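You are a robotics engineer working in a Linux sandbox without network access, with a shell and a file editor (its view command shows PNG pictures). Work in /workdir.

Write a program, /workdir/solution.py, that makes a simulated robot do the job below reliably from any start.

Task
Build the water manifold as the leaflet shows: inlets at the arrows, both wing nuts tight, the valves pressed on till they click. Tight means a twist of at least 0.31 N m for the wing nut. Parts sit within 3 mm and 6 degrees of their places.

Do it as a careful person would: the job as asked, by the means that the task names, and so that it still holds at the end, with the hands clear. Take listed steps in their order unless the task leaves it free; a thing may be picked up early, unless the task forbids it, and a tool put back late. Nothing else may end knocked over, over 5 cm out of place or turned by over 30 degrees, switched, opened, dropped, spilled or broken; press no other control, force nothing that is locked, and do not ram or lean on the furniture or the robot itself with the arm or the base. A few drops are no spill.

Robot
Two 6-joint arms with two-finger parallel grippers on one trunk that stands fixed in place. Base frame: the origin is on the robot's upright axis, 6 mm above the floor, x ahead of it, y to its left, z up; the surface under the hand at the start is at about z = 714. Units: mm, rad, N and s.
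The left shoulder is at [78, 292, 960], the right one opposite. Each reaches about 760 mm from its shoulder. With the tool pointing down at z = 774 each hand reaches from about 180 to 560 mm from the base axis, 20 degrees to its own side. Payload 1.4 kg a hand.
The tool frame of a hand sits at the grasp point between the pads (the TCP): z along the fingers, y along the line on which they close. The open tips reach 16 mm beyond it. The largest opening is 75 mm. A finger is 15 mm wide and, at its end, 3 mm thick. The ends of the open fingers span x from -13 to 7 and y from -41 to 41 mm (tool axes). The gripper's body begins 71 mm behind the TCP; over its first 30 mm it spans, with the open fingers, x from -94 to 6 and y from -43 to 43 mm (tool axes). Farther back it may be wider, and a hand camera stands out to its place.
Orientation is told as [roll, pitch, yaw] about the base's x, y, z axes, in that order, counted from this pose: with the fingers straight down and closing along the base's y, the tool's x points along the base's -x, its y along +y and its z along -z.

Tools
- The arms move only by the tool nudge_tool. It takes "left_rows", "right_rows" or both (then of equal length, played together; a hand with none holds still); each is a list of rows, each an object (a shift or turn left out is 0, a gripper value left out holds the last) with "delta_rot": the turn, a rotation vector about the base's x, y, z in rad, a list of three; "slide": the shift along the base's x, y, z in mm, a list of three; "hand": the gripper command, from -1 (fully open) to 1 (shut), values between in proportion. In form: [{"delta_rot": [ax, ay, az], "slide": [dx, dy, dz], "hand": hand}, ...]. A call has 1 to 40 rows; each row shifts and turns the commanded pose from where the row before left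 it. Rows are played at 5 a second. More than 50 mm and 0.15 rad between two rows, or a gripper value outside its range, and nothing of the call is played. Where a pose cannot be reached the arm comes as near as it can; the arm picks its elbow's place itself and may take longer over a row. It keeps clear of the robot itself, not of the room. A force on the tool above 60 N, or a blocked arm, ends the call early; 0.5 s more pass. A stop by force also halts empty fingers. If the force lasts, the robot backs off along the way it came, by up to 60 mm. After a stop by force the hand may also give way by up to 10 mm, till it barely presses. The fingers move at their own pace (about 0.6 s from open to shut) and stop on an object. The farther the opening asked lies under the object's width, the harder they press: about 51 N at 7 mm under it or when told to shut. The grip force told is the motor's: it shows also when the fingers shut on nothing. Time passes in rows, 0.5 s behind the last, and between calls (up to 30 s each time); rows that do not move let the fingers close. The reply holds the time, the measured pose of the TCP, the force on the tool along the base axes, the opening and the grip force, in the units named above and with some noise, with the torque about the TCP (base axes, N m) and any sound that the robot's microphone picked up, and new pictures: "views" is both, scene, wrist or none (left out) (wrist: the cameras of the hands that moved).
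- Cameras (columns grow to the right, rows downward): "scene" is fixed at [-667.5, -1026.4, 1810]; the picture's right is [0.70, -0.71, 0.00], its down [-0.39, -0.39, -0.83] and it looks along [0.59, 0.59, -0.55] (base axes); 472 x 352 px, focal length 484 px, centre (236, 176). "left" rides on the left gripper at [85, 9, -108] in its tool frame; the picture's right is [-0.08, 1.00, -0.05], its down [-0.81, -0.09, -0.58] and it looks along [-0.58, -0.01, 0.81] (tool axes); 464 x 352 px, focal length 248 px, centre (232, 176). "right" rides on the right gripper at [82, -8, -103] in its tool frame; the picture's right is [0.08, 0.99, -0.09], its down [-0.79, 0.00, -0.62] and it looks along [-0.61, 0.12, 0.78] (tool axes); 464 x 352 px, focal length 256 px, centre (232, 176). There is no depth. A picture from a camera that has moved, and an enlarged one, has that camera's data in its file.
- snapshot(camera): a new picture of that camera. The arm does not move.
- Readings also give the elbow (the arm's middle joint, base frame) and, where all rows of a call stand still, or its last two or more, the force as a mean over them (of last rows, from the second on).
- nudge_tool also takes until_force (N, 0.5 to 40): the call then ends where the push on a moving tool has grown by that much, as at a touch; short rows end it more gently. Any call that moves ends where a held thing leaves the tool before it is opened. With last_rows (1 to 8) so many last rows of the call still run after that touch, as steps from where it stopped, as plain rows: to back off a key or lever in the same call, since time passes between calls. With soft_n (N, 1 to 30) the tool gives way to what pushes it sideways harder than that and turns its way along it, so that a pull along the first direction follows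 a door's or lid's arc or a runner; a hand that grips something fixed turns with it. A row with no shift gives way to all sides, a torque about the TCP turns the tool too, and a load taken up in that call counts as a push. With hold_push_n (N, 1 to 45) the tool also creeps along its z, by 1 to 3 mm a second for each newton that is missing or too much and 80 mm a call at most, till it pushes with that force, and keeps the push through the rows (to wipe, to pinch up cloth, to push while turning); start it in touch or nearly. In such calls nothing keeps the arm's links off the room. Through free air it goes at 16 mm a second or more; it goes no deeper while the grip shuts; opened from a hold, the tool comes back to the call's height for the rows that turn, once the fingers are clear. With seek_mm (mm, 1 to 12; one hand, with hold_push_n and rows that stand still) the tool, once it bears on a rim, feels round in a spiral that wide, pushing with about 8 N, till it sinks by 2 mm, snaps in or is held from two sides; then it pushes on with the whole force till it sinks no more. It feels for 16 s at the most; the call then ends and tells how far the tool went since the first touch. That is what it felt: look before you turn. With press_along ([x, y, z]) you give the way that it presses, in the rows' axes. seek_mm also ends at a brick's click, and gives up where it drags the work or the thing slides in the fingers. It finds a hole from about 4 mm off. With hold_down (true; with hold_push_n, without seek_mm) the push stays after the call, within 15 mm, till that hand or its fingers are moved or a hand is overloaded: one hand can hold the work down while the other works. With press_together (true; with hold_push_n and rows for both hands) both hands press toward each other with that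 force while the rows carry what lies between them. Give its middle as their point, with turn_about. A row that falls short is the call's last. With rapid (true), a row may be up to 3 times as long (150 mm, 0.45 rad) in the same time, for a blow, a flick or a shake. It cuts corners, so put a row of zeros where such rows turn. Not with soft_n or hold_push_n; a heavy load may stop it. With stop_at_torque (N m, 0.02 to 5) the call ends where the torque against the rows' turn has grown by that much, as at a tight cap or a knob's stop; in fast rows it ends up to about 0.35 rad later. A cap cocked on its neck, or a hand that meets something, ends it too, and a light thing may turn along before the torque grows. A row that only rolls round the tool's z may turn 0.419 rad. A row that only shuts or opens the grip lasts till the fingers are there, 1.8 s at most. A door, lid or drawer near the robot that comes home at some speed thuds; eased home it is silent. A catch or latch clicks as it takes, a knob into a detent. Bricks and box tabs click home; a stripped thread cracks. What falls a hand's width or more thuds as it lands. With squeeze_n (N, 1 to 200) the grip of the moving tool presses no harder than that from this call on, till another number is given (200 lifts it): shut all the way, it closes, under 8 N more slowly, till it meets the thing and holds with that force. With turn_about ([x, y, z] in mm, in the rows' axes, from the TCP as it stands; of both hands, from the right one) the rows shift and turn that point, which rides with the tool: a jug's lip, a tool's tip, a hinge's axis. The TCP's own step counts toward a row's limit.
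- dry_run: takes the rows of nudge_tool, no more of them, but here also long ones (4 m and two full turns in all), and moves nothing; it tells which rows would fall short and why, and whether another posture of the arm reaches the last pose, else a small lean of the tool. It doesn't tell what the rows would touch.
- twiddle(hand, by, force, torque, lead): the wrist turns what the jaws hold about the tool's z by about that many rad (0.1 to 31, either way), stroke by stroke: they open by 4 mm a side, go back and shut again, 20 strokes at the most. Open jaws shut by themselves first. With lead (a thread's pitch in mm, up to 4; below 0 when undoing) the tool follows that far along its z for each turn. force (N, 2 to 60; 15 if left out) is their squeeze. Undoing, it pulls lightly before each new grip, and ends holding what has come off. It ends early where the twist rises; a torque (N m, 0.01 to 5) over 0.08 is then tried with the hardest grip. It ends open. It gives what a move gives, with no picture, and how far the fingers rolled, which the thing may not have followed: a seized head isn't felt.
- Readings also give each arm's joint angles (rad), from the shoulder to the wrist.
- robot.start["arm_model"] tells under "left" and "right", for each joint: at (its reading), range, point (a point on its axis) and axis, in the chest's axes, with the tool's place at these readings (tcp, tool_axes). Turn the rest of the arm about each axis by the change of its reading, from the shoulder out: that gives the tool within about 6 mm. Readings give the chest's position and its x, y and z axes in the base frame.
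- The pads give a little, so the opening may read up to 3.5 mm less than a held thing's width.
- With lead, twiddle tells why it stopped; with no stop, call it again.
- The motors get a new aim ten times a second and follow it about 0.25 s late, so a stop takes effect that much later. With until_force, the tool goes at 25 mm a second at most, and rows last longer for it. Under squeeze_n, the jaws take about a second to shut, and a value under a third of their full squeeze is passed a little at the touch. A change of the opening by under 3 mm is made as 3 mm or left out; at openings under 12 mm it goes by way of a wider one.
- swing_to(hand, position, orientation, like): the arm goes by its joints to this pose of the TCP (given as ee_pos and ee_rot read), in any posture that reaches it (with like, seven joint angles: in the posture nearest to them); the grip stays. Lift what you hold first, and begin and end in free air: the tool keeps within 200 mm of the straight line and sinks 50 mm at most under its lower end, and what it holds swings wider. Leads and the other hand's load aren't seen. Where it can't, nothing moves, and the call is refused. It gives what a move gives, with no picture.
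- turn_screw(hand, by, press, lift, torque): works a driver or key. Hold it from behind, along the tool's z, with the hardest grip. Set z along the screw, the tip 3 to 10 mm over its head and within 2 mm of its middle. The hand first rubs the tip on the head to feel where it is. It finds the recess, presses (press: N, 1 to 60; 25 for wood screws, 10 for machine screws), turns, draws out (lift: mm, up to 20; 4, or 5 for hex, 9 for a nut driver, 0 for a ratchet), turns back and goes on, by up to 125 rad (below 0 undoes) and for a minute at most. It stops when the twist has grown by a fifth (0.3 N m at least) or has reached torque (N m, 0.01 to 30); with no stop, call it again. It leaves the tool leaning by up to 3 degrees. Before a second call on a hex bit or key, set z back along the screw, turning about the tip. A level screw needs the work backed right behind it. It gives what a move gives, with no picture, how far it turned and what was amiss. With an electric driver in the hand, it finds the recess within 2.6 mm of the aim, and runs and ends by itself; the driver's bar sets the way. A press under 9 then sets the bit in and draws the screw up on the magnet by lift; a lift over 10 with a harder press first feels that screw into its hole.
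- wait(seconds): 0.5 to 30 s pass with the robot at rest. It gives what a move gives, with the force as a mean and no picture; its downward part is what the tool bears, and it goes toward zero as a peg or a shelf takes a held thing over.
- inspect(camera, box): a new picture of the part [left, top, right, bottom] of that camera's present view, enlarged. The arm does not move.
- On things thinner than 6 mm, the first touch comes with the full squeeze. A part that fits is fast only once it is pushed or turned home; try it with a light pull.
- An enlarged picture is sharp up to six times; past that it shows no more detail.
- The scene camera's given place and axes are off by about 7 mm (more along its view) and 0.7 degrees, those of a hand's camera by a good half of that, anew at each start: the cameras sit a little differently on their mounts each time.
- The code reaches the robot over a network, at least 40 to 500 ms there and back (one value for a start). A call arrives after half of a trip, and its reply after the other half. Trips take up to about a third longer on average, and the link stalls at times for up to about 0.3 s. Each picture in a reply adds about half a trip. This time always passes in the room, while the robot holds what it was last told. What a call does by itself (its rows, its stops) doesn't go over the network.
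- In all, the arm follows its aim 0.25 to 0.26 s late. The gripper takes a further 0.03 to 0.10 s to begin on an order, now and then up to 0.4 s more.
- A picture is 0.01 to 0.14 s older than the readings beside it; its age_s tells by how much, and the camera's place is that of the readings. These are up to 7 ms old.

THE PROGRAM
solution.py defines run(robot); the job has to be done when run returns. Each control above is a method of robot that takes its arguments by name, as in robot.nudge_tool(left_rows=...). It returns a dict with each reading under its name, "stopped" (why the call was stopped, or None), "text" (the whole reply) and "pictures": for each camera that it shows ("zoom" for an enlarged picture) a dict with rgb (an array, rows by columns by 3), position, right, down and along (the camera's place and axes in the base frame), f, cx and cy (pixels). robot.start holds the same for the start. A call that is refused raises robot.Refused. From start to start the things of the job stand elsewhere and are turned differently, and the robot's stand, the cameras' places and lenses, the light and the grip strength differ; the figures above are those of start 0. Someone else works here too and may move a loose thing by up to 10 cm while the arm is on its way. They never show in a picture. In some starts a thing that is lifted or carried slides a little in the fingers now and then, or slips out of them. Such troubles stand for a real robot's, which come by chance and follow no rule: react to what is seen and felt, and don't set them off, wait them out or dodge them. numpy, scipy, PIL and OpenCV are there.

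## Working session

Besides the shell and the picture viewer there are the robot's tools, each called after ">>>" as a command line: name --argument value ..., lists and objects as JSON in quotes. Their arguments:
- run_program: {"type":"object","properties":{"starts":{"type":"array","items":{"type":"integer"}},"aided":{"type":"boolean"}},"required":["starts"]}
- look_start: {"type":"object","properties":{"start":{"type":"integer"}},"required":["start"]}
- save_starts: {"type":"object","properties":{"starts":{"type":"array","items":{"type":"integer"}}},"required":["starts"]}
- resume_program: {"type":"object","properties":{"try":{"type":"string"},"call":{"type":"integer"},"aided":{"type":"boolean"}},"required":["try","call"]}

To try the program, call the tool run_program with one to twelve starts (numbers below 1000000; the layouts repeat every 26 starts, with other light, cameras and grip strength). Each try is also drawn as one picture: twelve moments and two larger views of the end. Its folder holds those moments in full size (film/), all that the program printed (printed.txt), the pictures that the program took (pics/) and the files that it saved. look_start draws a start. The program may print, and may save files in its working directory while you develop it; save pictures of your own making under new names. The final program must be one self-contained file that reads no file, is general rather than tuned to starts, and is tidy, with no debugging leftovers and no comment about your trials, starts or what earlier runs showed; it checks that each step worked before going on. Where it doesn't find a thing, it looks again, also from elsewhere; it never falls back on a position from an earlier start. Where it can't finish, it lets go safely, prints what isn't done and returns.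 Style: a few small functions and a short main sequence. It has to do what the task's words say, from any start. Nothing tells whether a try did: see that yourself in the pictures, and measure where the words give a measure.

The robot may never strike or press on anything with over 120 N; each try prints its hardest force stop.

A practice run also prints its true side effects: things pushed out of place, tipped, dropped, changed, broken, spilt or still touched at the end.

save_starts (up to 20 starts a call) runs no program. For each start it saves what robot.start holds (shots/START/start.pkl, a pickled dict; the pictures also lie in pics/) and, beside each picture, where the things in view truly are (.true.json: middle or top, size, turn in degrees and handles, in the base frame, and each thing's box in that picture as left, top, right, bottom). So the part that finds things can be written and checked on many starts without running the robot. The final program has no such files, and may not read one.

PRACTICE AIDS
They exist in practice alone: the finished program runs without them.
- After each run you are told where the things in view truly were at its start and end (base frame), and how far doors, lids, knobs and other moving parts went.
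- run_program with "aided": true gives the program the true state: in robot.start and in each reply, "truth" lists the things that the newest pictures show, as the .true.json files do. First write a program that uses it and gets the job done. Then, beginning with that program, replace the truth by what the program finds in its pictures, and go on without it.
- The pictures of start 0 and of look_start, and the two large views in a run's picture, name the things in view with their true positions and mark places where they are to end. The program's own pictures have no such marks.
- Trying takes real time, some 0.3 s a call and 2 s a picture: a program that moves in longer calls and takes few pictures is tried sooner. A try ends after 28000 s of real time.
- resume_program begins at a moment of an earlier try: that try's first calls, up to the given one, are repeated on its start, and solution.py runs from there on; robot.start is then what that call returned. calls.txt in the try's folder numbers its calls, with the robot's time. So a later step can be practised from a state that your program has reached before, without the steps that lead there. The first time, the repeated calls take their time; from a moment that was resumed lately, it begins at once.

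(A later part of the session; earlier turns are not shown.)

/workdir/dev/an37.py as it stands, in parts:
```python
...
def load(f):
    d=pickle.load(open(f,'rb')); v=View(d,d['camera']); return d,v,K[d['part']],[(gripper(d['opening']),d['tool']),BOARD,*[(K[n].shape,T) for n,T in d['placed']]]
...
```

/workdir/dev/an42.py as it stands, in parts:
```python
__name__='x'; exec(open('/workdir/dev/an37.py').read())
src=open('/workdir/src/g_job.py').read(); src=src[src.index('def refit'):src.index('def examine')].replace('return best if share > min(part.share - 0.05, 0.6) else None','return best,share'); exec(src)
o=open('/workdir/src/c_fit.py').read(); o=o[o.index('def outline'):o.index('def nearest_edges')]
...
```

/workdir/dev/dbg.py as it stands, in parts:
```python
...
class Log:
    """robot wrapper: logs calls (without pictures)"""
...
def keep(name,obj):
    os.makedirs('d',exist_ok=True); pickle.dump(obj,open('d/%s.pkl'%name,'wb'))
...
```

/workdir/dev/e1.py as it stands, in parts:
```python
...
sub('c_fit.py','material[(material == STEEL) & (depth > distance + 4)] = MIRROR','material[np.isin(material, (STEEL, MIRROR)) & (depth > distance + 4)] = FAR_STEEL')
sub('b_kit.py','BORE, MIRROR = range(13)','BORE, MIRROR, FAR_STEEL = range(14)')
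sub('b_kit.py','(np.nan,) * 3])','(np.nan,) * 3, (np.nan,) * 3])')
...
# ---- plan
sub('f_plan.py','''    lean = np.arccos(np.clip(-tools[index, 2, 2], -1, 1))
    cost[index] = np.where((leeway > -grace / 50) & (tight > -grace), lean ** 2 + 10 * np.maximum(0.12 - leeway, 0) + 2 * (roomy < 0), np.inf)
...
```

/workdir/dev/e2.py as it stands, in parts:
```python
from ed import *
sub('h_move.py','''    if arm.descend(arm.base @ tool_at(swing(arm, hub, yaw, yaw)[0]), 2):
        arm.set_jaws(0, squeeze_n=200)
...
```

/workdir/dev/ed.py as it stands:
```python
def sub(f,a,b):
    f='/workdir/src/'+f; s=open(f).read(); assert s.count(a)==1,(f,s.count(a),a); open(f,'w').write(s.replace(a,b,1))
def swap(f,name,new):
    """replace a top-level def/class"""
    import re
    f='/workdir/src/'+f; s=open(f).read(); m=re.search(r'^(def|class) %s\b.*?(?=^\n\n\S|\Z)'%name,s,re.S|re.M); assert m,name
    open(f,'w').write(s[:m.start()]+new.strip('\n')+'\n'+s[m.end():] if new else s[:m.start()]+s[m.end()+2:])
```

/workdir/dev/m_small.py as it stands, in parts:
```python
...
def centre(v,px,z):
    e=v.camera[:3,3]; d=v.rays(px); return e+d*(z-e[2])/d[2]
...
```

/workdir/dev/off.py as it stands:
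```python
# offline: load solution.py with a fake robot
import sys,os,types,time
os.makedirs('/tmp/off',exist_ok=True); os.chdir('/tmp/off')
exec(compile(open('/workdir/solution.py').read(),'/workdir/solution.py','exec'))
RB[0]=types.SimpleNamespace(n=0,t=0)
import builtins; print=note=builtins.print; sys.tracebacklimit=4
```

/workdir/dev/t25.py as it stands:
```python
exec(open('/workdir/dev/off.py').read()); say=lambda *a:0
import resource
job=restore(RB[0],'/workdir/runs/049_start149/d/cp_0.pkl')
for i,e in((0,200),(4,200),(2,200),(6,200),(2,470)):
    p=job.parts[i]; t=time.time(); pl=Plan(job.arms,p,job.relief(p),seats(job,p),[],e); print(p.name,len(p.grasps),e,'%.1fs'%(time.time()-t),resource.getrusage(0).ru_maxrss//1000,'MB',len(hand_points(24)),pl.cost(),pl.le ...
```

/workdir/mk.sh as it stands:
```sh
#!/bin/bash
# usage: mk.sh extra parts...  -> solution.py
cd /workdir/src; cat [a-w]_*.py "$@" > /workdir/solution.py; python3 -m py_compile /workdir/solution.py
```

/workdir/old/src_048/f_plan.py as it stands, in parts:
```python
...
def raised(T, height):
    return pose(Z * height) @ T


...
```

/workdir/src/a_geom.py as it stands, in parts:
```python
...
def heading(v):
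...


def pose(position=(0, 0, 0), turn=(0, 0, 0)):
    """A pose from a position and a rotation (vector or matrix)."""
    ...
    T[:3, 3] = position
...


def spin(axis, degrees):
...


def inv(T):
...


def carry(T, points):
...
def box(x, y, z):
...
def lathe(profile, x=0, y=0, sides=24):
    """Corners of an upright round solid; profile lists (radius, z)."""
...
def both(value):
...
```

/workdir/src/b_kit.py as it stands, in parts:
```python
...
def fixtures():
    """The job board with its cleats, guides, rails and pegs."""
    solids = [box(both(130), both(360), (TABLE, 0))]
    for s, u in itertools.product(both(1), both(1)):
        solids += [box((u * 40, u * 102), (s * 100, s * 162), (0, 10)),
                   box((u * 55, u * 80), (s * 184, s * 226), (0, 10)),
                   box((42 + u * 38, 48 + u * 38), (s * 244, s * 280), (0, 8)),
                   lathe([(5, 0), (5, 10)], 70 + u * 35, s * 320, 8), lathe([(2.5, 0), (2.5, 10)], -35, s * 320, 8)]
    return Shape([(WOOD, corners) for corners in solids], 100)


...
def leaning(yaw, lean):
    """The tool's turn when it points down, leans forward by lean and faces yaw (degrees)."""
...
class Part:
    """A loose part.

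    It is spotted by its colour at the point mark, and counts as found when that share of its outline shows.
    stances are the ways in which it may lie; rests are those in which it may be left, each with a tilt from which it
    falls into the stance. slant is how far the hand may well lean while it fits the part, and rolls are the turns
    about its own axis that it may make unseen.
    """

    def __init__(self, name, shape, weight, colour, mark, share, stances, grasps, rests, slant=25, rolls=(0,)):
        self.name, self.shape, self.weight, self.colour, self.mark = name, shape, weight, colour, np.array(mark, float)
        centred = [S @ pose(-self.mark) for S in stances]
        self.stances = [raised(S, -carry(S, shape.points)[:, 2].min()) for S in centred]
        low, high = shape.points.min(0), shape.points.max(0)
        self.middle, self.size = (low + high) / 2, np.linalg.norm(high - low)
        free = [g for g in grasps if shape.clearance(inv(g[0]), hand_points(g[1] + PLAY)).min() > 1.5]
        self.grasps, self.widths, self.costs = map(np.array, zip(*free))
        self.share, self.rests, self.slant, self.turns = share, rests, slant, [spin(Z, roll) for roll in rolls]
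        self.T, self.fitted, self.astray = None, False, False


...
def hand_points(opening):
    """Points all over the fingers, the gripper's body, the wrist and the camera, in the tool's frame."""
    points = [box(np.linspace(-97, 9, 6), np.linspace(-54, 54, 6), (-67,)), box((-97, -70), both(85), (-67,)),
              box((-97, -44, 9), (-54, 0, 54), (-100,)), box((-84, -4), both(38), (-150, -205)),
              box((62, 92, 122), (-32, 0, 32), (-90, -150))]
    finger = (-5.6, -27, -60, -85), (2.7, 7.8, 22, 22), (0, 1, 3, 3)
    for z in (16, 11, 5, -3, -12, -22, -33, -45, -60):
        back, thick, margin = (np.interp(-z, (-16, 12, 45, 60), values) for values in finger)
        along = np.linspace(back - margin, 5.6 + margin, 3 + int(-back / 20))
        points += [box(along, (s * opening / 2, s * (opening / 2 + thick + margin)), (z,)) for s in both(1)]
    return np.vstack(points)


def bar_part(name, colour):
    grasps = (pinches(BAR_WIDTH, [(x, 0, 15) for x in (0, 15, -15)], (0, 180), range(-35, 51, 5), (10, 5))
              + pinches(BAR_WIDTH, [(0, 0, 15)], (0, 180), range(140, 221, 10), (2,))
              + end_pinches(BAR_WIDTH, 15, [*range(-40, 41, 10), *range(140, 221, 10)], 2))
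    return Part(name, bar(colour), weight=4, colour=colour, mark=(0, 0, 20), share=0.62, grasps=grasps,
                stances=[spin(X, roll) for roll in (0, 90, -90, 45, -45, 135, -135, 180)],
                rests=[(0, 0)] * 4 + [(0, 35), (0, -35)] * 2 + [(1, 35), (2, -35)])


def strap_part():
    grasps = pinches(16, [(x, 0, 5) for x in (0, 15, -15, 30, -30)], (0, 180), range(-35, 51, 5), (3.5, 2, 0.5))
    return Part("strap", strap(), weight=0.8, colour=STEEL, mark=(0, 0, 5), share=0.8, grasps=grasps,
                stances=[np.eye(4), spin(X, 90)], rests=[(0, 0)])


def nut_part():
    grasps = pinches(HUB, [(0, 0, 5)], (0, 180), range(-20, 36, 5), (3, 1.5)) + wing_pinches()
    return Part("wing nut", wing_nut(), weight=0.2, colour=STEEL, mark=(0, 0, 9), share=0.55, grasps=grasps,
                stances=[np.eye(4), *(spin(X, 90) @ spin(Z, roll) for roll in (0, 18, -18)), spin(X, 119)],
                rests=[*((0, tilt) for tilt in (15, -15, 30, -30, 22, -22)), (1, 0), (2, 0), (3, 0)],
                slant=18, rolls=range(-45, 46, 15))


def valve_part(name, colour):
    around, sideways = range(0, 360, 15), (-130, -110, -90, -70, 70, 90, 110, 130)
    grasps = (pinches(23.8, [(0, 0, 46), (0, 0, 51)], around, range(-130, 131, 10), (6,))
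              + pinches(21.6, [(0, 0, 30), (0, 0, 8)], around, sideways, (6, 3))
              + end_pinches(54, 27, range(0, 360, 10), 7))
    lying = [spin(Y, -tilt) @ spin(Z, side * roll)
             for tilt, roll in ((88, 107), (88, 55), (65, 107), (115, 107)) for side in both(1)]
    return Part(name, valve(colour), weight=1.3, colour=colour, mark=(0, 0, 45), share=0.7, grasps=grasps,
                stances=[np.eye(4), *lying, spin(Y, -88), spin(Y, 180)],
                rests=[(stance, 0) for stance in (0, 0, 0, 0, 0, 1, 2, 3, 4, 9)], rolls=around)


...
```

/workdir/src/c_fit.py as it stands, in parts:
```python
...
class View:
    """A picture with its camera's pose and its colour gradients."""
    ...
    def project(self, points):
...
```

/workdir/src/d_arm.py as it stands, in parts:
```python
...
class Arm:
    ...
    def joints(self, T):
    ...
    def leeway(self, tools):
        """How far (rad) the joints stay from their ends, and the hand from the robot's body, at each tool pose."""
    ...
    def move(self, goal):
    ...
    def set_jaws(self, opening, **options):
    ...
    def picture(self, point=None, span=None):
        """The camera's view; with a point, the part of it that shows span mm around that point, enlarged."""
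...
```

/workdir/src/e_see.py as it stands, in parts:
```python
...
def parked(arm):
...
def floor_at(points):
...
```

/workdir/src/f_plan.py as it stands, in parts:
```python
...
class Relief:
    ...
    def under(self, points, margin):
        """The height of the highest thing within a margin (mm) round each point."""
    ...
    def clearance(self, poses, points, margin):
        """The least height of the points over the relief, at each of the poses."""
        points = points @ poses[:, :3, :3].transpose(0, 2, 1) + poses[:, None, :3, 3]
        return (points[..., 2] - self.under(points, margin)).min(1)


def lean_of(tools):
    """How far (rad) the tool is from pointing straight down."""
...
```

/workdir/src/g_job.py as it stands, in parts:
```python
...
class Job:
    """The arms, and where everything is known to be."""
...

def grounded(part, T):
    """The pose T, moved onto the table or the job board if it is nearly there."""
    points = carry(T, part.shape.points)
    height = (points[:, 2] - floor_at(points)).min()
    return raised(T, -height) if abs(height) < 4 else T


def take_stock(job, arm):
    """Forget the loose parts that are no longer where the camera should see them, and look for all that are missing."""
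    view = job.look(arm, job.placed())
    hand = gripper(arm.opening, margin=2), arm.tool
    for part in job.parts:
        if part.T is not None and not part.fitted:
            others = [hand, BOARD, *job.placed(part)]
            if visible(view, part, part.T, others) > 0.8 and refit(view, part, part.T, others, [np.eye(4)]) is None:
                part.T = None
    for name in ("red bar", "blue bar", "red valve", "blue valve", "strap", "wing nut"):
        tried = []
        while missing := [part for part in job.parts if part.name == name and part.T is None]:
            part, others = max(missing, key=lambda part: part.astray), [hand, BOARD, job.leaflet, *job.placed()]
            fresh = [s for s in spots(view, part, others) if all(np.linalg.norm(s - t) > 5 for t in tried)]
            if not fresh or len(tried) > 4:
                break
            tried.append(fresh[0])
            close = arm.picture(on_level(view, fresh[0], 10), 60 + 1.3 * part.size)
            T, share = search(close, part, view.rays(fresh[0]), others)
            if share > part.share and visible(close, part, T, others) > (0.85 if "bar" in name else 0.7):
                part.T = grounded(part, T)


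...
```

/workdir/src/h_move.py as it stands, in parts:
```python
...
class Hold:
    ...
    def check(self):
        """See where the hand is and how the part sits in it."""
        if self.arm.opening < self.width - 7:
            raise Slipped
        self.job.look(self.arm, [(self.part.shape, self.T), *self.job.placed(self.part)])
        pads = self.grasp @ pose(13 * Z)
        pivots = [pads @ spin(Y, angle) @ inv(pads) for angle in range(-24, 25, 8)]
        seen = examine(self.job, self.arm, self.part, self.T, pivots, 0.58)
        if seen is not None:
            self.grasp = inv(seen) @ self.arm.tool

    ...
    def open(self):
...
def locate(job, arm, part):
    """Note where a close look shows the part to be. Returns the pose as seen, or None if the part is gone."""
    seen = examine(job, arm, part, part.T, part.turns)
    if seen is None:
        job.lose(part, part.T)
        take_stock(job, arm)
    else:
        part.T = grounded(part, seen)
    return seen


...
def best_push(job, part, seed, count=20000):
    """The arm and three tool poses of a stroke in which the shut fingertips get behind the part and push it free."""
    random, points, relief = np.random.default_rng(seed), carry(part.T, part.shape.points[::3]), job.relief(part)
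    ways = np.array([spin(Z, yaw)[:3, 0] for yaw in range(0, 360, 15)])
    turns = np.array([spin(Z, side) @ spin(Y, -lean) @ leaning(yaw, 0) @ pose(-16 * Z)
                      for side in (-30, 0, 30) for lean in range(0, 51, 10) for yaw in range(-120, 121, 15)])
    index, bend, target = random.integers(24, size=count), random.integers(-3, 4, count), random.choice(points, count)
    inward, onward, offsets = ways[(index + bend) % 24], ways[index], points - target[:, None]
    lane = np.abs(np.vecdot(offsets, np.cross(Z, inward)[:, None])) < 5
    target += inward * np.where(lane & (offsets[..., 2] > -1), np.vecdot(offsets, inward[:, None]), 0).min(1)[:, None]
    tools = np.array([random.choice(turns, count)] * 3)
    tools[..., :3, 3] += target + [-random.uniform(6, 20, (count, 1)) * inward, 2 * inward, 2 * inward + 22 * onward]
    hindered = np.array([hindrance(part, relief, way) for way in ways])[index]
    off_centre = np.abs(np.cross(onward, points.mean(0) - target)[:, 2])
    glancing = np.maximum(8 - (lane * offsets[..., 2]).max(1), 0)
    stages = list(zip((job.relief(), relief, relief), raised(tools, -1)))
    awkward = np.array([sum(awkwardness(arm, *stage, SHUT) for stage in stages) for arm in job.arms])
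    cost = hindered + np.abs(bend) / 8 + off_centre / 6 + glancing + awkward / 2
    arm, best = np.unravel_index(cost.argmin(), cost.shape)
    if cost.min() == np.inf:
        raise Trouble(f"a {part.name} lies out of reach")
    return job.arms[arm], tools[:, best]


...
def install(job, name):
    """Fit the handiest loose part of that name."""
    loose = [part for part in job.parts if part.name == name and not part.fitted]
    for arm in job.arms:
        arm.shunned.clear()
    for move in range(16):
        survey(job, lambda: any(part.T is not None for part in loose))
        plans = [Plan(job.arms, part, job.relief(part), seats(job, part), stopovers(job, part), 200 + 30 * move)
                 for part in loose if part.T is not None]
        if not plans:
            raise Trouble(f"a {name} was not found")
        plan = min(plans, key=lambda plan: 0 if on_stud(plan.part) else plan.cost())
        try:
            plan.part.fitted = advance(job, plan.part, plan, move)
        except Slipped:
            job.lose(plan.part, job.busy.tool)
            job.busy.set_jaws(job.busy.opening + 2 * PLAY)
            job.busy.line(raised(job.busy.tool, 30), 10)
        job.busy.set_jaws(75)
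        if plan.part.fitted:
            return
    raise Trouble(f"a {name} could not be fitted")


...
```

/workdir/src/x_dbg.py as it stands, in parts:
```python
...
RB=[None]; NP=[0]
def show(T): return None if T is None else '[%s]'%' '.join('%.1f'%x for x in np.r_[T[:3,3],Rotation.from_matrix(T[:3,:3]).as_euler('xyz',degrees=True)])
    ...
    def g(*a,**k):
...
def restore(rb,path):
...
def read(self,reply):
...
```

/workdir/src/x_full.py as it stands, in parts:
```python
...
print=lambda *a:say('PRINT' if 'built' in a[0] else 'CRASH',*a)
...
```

View /workdir/pics/m.png

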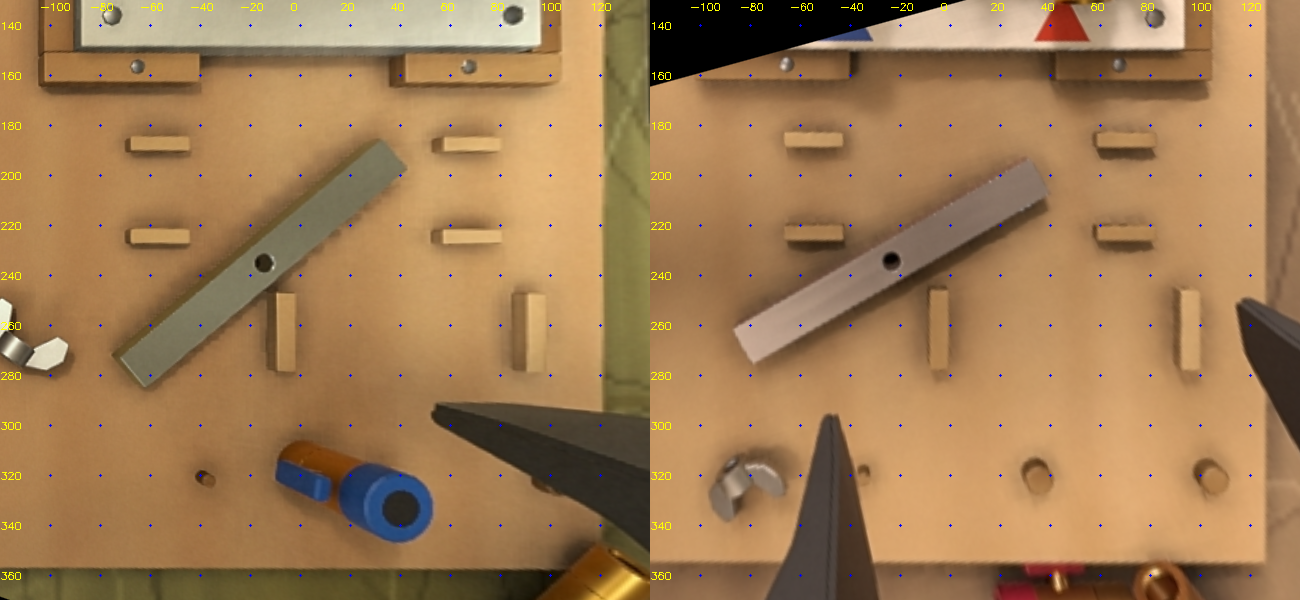

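```bash
cd /workdir && cat > src/x_t5.py <<'E'
def run(robot):
    RB[0]=Log(robot); job=Job(RB[0]); L,R=job.arms; out=[]
    for a in job.arms: a.move(parked(a))
    c=np.array([400,-60,900.])
    L.move(L.joints(pose(c+(0,170,60))@leaning(-80,100)))
    for yaw in (-10,80):
        R.move(R.joints(pose(c)@leaning(yaw,0)))
        for o in (75,45,0):
            R.set_jaws(o); v=L.picture(); out.append(dict(rgb=v.rgb,f=v.f,cx=v.centre[0]+.5,cy=v.centre[1]+.5,camera=v.camera,tool=R.tool,opening=R.opening))
    keep('g',out)
E
./mk.sh x_dbg.py x_t5.py; cat > dev/t28.py <<'E'
exec(open('/workdir/dev/off.py').read())
d=pickle.load(open('/workdir/shots/0/start.pkl','rb')); job=Job(types.SimpleNamespace(start=d)); L,R=job.arms
c=np.array([400,-60,900.])
for ln in (80,90,100,110):
  for off in((0,170,60),(0,170,0),(-40,150,60)): T=pose(c+off)@leaning(-80,ln); print(ln,off,L.leeway(T[None]),L.joints(T),(T@L.mount)[:3,2:].T.ravel())
print(R.leeway(np.array([pose(c)@leaning(y,0) for y in(-10,80)])))
E
python3 dev/t28.py 2>&1 | tail -14
```

```text
80 (0, 170, 60) [0.17] [-0.12  0.11  2.34 -0.33 -1.23  0.53] [  0.15  -0.89   0.43 387.7  231.74 894.51]
80 (0, 170, 0) [0.17] [-0.12  0.3   2.43 -0.61 -1.23  0.53] [  0.15  -0.89   0.43 387.7  231.74 834.51]
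80 (-40, 150, 60) [0.24] [-0.2  -0.01  2.51 -0.48 -1.16  0.41] [  0.15  -0.89   0.43 347.7  211.74 894.51]
90 (0, 170, 60) [0.09] [-0.09  0.29  2.49 -1.22 -1.31  0.  ] [  0.14  -0.8    0.58 390.   218.71 874.32]
90 (0, 170, 0) [-0.04] [-0.09  0.56  2.51 -1.5  -1.31  0.  ] [  0.14  -0.8    0.58 390.   218.71 814.32]
90 (-40, 150, 60) [0.17] [-0.17  0.19  2.65 -1.26 -1.23  0.  ] [  0.14  -0.8    0.58 350.   198.71 874.32]
100 (0, 170, 60) [-0.69] [-0.07  0.64  2.45 -2.15 -1.27 -0.61] [  0.12  -0.69   0.72 392.87 202.43 856.72]
100 (0, 170, 0) [-0.89] [-0.07  0.91  2.38 -2.35 -1.27 -0.61] [  0.12  -0.69   0.72 392.87 202.43 796.72]
100 (-40, 150, 60) [-0.65] [-0.15  0.55  2.63 -2.11 -1.2  -0.47] [  0.12  -0.69   0.72 352.87 182.43 856.72]
110 (0, 170, 60) [-1.14] [-0.07  0.87  2.32 -2.6  -1.15 -0.94] [  0.09  -0.56   0.83 396.23 183.39 842.27]
110 (0, 170, 0) [-1.29] [-0.07  1.12  2.21 -2.75 -1.15 -0.94] [  0.09  -0.56   0.83 396.23 183.39 782.27]
110 (-40, 150, 60) [-1.15] [-0.15  0.82  2.52 -2.61 -1.1  -0.79] [  0.09  -0.56   0.83 356.23 163.39 842.27]
[0.21 0.21]
```

```bash
cd /workdir && sed -i 's/pose(c+(0,170,60))@leaning(-80,100)/pose(c+(-10,170,80))@leaning(-80,55)/' src/x_t5.py && ./mk.sh x_dbg.py x_t5.py
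```

```text
(no output)
```

>>> resume_program --try "049_start155" --call 1

```text
start 155: the program crashed; ended at 6 s after 0 calls; force stops 0; side effects: none; picture: runs/050_start155/film.png
truly, at the start (base frame, mm): red manifold bar middle [452.0, 242.0, 767.0], turned -178.0 degrees; blue manifold bar middle [468.0, -167.0, 767.0], turned -178.0 degrees; clamp strap middle [491.0, 314.0, 753.0], turned -109.0 degrees; clamp strap middle [514.0, -218.0, 757.0], turned 84.0 degrees; wing nut middle [374.0, 310.0, 751.0], turned -175.0 degrees; wing nut middle [375.0, -251.0, 751.0], turned -34.0 degrees; red valve middle [425.0, 432.0, 739.0], turned -166.0 degrees; red valve middle [504.0, 424.0, 739.0], turned 99.0 degrees; blue valve middle [490.0, -273.0, 771.0], turned -79.0 degrees; blue valve middle [549.0, -276.0, 771.0], turned -107.0 degrees; work light middle [213.0, -644.0, 898.0], turned -42.0 degrees; manifold backboard middle [460.0, 37.0, 779.0], turned -88.0 degrees; manifold job board middle [460.0, 37.0, 741.0], turned -88.0 degrees; work light battery middle [123.0, -750.0, 1044.0], turned -42.0 degrees
truly, at the end (base frame, mm): red manifold bar middle [452.0, 242.0, 767.0], turned -178.0 degrees; blue manifold bar middle [468.0, -167.0, 767.0], turned -178.0 degrees; clamp strap middle [491.0, 314.0, 753.0], turned -109.0 degrees; clamp strap middle [514.0, -218.0, 757.0], turned 84.0 degrees; wing nut middle [374.0, 310.0, 751.0], turned -175.0 degrees; wing nut middle [375.0, -251.0, 751.0], turned -34.0 degrees; red valve middle [425.0, 432.0, 739.0], turned -166.0 degrees; red valve middle [504.0, 424.0, 739.0], turned 99.0 degrees; blue valve middle [490.0, -273.0, 771.0], turned -79.0 degrees; blue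 valve middle [549.0, -276.0, 771.0], turned -107.0 degrees; work light middle [213.0, -644.0, 898.0], turned -42.0 degrees
Traceback (most recent call last):
  File "solution.py", line 1661, in run
    RB[0]=Log(robot); job=Job(RB[0]); L,R=job.arms; out=[]
                          ~~~^^^^^^^
  File "solution.py", line 1022, in __init__
    self.arms, self.parts, self.leaflet = [Arm(robot, side) for side in SIDES], kit(), None
                                           ~~~^^^^^^^^^^^^^
  File "solution.py", line 564, in __init__
    picture = robot.start["pictures"][side]
              ~~~~~~~~~~~~~~~~~~~~~~~^^^^^^
KeyError: 'left'
```

```bash
cd /workdir && cat > dev/t29.py <<'E'
exec(open('/workdir/dev/off.py').read())
ims=[]
for d in pickle.load(open('/workdir/runs/050_start155/d/g.pkl','rb')):
    v=View(d,d['camera']); im=((v.rgb/255.)**.6*255).astype(np.uint8)
    for p in v.project(carry(d['tool'],hand_points(round(d['opening'])))): cv2.circle(im,tuple(np.int32(p)),1,(0,255,0),-1)
    ims.append(im)
cv2.imwrite('/workdir/pics/m.png',np.vstack([np.hstack(ims[:3]),np.hstack(ims[3:])])[...,::-1])
E
python3 dev/t29.py 2>&1 | tail
```

```text
Traceback (most recent call last):
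  File "/workdir/dev/t29.py", line 3, in <module>
    for d in pickle.load(open('/workdir/runs/050_start155/d/g.pkl','rb')):
                         ~~~~^^^^^^^^^^^^^^^^^^^^^^^^^^^^^^^^^^^^^^^^^^^
FileNotFoundError: [Errno 2] No such file or directory: '/workdir/runs/050_start155/d/g.pkl'
```

View /workdir/pics/m.png

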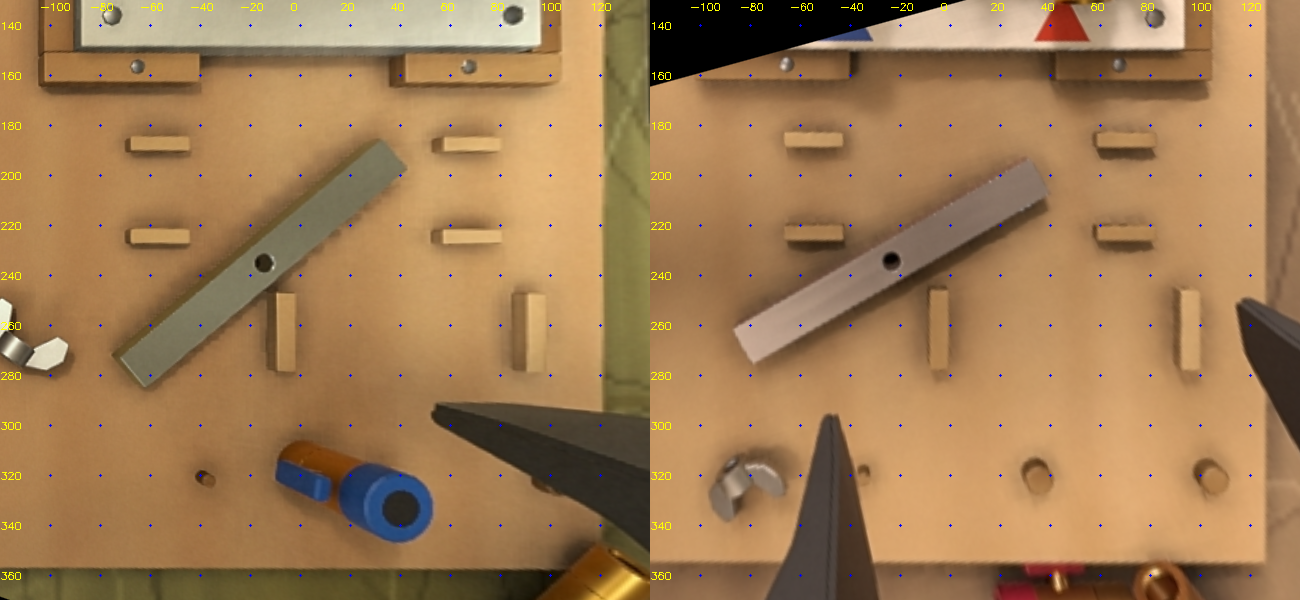

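```bash
cd /workdir && sed -i 's/    RB\[0\]=Log(robot); job=Job/    robot.start["pictures"]={s:robot.snapshot(camera=s)["pictures"][s] for s in SIDES}; RB[0]=Log(robot); job=Job/' src/x_t5.py && ./mk.sh x_dbg.py x_t5.py; sed -i 's/050_/051_/' dev/t29.py
```

```text
(no output)
```

>>> resume_program --try "049_start155" --call 1

```text
start 155: the program ran to its end; ended at 37 s after 18 calls; force stops 0; side effects: none; picture: runs/051_start155/film.png
truly, at the start (base frame, mm): red manifold bar middle [452.0, 242.0, 767.0], turned -178.0 degrees; blue manifold bar middle [468.0, -167.0, 767.0], turned -178.0 degrees; clamp strap middle [491.0, 314.0, 753.0], turned -109.0 degrees; clamp strap middle [514.0, -218.0, 757.0], turned 84.0 degrees; wing nut middle [374.0, 310.0, 751.0], turned -175.0 degrees; wing nut middle [375.0, -251.0, 751.0], turned -34.0 degrees; red valve middle [425.0, 432.0, 739.0], turned -166.0 degrees; red valve middle [504.0, 424.0, 739.0], turned 99.0 degrees; blue valve middle [490.0, -273.0, 771.0], turned -79.0 degrees; blue valve middle [549.0, -276.0, 771.0], turned -107.0 degrees; work light middle [213.0, -644.0, 898.0], turned -42.0 degrees; manifold backboard middle [460.0, 37.0, 779.0], turned -88.0 degrees; manifold job board middle [460.0, 37.0, 741.0], turned -88.0 degrees; work light battery middle [123.0, -750.0, 1044.0], turned -42.0 degrees
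truly, at the end (base frame, mm): red manifold bar middle [452.0, 242.0, 767.0], turned -178.0 degrees; blue manifold bar middle [468.0, -167.0, 767.0], turned -178.0 degrees; clamp strap middle [491.0, 314.0, 753.0], turned -109.0 degrees; clamp strap middle [514.0, -218.0, 757.0], turned 84.0 degrees; wing nut middle [374.0, 310.0, 751.0], turned -175.0 degrees; wing nut middle [375.0, -251.0, 751.0], turned -34.0 degrees; red valve middle [425.0, 432.0, 739.0], turned -166.0 degrees; red valve middle [504.0, 424.0, 739.0], turned 99.0 degrees; blue valve middle [490.0, -273.0, 771.0], turned -79.0 degrees; blue valve middle [549.0, -276.0, 771.0], turned -107.0 degrees; manifold backboard middle [460.0, 37.0, 779.0], turned -88.0 degrees; manifold job board middle [460.0, 37.0, 741.0], turned -88.0 degrees; manifold leaflet middle [740.0, -18.0, 862.0], turned -89.0 degrees
```

```bash
cd /workdir && rm pics/m.png; python3 dev/t29.py 2>&1 | tail
```

```text
(no output)
```

View /workdir/pics/m.png

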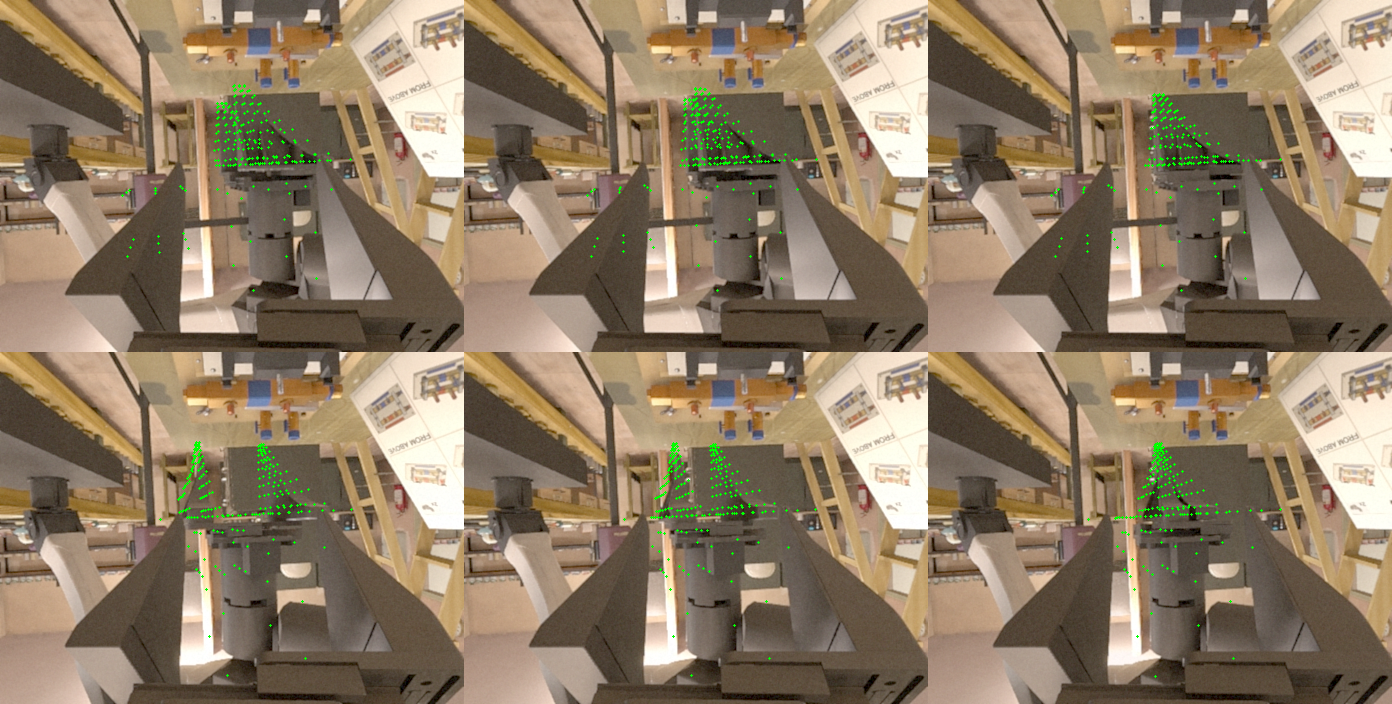

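```bash
cd /workdir/dev && python3 - <<'E'
from ed import *
sub('b_kit.py','''    points = [box(np.linspace(-97, 9, 6), np.linspace(-54, 54, 6), (-67,)), box((-97, -70), both(85), (-67,)),
              box((-97, -44, 9), (-54, 0, 54), (-100,)), box((-84, -4), both(38), (-150, -205)),
              box((62, 92, 122), (-32, 0, 32), (-90, -150))]
''','''    points = [box((-97, -70), both(opening / 2 + 50), (-63,)),
              box(np.linspace(-97, 9, 6), np.linspace(-54, 54, 6), (-67,)), box((-97, -44, 9), (-54, 0, 54), (-100,)),
              box((-84, -4), both(38), (-150, -205)), box((62, 92, 122), (-32, 0, 32), (-90, -150))]
''')
sub('b_kit.py','''                   box((u * 55, u * 80), (s * 184, s * 226), (0, 10)),
                   box((42 + u * 38, 48 + u * 38), (s * 244, s * 280), (0, 8)),
                   lathe([(5, 0), (5, 10)], 70''','''                   box((-4.5 + u * 62.5, 19.5 + u * 62.5), (s * 184, s * 226), (0, 9)),
                   box((41 + u * 50, 49 + u * 50), (s * 245, s * 279), (0, 8)),
                   lathe([(6, 0), (6, 12)], 70''')
sub('f_plan.py','''        points = points @ poses[:, :3, :3].transpose(0, 2, 1) + poses[:, None, :3, 3]
        return (points[..., 2] - self.under(points, margin)).min(1)
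''','''        heights = []
        for some in np.array_split(poses, len(poses) // 500 + 1):
            at = points @ some[:, :3, :3].transpose(0, 2, 1) + some[:, None, :3, 3]
            heights.append((at[..., 2] - self.under(at, margin)).min(1))
        return np.concatenate(heights)
''')
# roll snapping
sub('b_kit.py','''    falls into the stance. slant is how far the hand may well lean while it fits the part, and rolls are the turns
    about its own axis that it may make unseen.
''','''    falls into the stance. slant is how far the hand may well lean while it fits the part, turns are those about its
    upright axis that it may make unseen, and blur is how much of a roll about its length its outline fails to show.
''')
sub('b_kit.py','grasps, rests, slant=25, rolls=(0,)):','grasps, rests, slant=25, turns=(0,), blur=0):')
sub('b_kit.py','''        self.share, self.rests, self.slant, self.turns = share, rests, slant, [spin(Z, roll) for roll in rolls]
''','''        self.share, self.rests, self.slant, self.blur = share, rests, slant, blur
        self.turns = [spin(Z, turn) for turn in turns]
''')
sub('b_kit.py','rolls=range(-45','turns=range(-45'); sub('b_kit.py','rolls=around','turns=around')
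sub('b_kit.py','[(1, 35), (2, -35)])','[(1, 35), (2, -35)], blur=3)'); sub('b_kit.py','rests=[(0, 0)])','rests=[(0, 0)], blur=9)')
swap('g_job.py','grounded','''
def squared(part, T, axis):
    """The pose T with the part's long faces square to the axis, if they are so as far as can be seen."""
    roll = (heading(axis @ T[:3, 1:3]) + 45) % 90 - 45
    return T @ pose(part.mark) @ spin(X, roll) @ pose(-part.mark) if abs(roll) < part.blur else T


def grounded(part, T):
    """The pose T, moved onto the table or the job board if it is nearly there."""
    points = carry(T, part.shape.points)
    height = (points[:, 2] - floor_at(points)).min()
    return raised(T, -height) if abs(height) < 4 else T
''')
sub('g_job.py','part.T = grounded(part, T)','part.T = grounded(part, squared(part, T, Z))')
sub('h_move.py','self.grasp = inv(seen) @ self.arm.tool','self.grasp = inv(squared(self.part, seen, self.arm.tool[:3, 1])) @ self.arm.tool')
sub('h_move.py','''    else:
        part.T = grounded(part, seen)
''','''    else:
        seen = squared(part, seen, Z)
        part.T = grounded(part, seen)
''')
sub('h_move.py','for lean in range(0, 51, 10) for yaw','for lean in range(0, 57, 8) for yaw')
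sub('h_move.py','for move in range(16):','for move in range(24):')
sub('h_move.py','200 + 30 * move','200 + 20 * move')
E
cd .. && ./mk.sh x_dbg.py x_full.py && python3 dev/t25.py 2>&1 | tail -3; cat > dev/t30.py <<'E'
exec(open('/workdir/dev/off.py').read()); say=lambda *a:0
job=restore(RB[0],'/workdir/runs/049_start133/d/cp_9.pkl'); p=[p for p in job.parts if not p.fitted][0]
P=lambda v:pose(v[:3],Rotation.from_euler('xyz',v[3:],degrees=True).as_matrix())
for v in ([184.2,-363.9,-4.3,-87.8,16.2,-16.4],[179.5,-422,-4,-88.5,16.6,11.3]):
    p.T=P(v); print('valve',carry(p.T,[[0,0,0],[0,0,54],[20,0,30]]).round())
    for k in range(3):
        arm,T=best_push(job,p,k); print([carry(t,16*Z).round().tolist() for t in T],'lean %.0f'%np.degrees(lean_of(T[0])),arm.leeway(T).round(2))
E
python3 dev/t30.py 2>&1 | tail -14; grep -h "refit strap\|take strap" runs/049_start13[135]/notes.txt | grep -A1 "take strap (" | grep -v "^--" | cut -c1-125 | head -12
```

```text
strap 540 200 2.7s 221 MB 231 0.5379560870368933 833.5668845332901
red valve 1334 200 2.5s 221 MB 231 5.136275977645949 1587.5628141877032
strap 540 470 6.6s 333 MB 231 0.5379560870368933 1987.2257837504778
valve [[ 184. -364.   -4.]
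 [ 200. -312.   -2.]
 [ 211. -341.   -9.]]
[[202.0, -296.0, 1.0], [193.0, -312.0, 1.0], [171.0, -317.0, 1.0]] lean 48 [0.09 0.33 0.61]
[[213.0, -301.0, -6.0], [208.0, -317.0, -6.0], [189.0, -328.0, -6.0]] lean 48 [0.15 0.28 0.44]
[[192.0, -379.0, -10.0], [185.0, -366.0, -10.0], [164.0, -361.0, -10.0]] lean 48 [0.4  0.52 0.53]
valve [[ 180. -422.   -4.]
 [ 169. -369.   -3.]
 [ 193. -389.   -9.]]
[[181.0, -353.0, 1.0], [171.0, -368.0, 1.0], [150.0, -374.0, 1.0]] lean 48 [0.52 0.62 0.78]
[[204.0, -361.0, -5.0], [193.0, -380.0, -5.0], [172.0, -386.0, -5.0]] lean 48 [0.27 0.44 0.63]
[[176.0, -355.0, -2.0], [173.0, -369.0, -2.0], [154.0, -380.0, -2.0]] lean 40 [0.4  0.38 0.37]
#143 t327 take strap ('right', '[1.5 0.0 19.4 179.8 5.2 0.0]', 16.0, 15.1, '[42.6 -263.5 69.7 178.7 4.5 172.1]')
#145 t327 refit strap [45.4 -262.1 51.0 -4.7 0.3 171.8] d [0.5 0.5 -0.8 3.2 -1.3 -0.4] 0.88
#173 t380 take strap ('left', '[-4.3 -0.0 16.8 179.7 10.1 179.9]', 16.0, 15.1, '[39.7 276.6 62.5 178.2 9.9 168.0]')
#175 t380 refit strap [41.9 274.9 44.9 1.2 0.5 -11.7] d [-0.2 0.2 0.5 -0.3 0.1 -0.2] 0.86
#295 t631 take strap ('left', '[-1.1 -0.0 17.7 180.0 5.3 179.9]', 16.0, 16.0, '[23.7 262.1 67.6 -174.3 6.0 -177.8]')
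#297 t631 refit strap [27.0 258.2 47.9 -13.4 -1.4 2.2] d [2.0 -2.1 -2.1 -7.7 -0.9 0.2] 0.86
#321 t677 take strap ('left', '[-0.3 0.0 19.0 179.9 5.2 180.0]', 16.0, 15.6, '[-56.2 261.5 61.1 -175.2 5.4 140.4]')
#323 t677 refit strap [-56.1 255.7 39.9 -12.3 0.8 -40.4] d [0.9 -3.7 -2.3 -4.8 5.5 -0.4] 0.91
#358 t739 take strap ('left', '[-1.3 0.0 18.7 179.5 5.1 180.0]', 16.0, 15.6, '[-77.0 390.3 46.5 -174.8 6.1 179.8]')
#360 t739 refit strap [-74.5 387.1 27.7 -12.5 -2.3 -0.2] d [0.9 -1.4 -0.2 -6.8 -1.2 0.3] 0.88
#435 t910 take strap ('left', '[-0.7 0.0 21.0 179.9 21.1 -0.1]', 16.0, 15.2, '[-26.8 236.6 65.6 -176.1 20.6 151.2]')
#437 t910 refit strap [-24.1 230.3 44.9 3.3 -0.9 149.6] d [6.6 -3.2 1.7 0.4 -0.2 -0.0] 0.87
```

```bash
cd /workdir && cat mk.sh && wc -l src/*.py && cat resume.txt; ls runs | tail -5; free -m
```

```text
#!/bin/bash
# usage: mk.sh extra parts...  -> solution.py
cd /workdir/src; cat [a-w]_*.py "$@" > /workdir/solution.py; python3 -m py_compile /workdir/solution.py
  145 src/a_geom.py
  222 src/b_kit.py
  125 src/c_fit.py
  217 src/d_arm.py
  147 src/e_see.py
  157 src/f_plan.py
  159 src/g_job.py
  440 src/h_move.py
   10 src/x_cal.py
   58 src/x_dbg.py
   17 src/x_dither.py
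   17 src/x_dry.py
   31 src/x_full.py
   34 src/x_pics.py
   19 src/x_pulse.py
    7 src/x_res.py
   10 src/x_res2.py
   10 src/x_res3.py
   31 src/x_survey.py
   17 src/x_t1.py
   12 src/x_t2.py
   13 src/x_t3.py
    7 src/x_t4.py
   10 src/x_t5.py
 1915 total
/workdir/runs/046_start113/d/cp_0.pkl 1
049_start152
049_start155
050_start155
051_start155
off
               total        used        free      shared  buff/cache   available
Mem:            3984         390        3314          13         552        3594
Swap:              0           0           0
```

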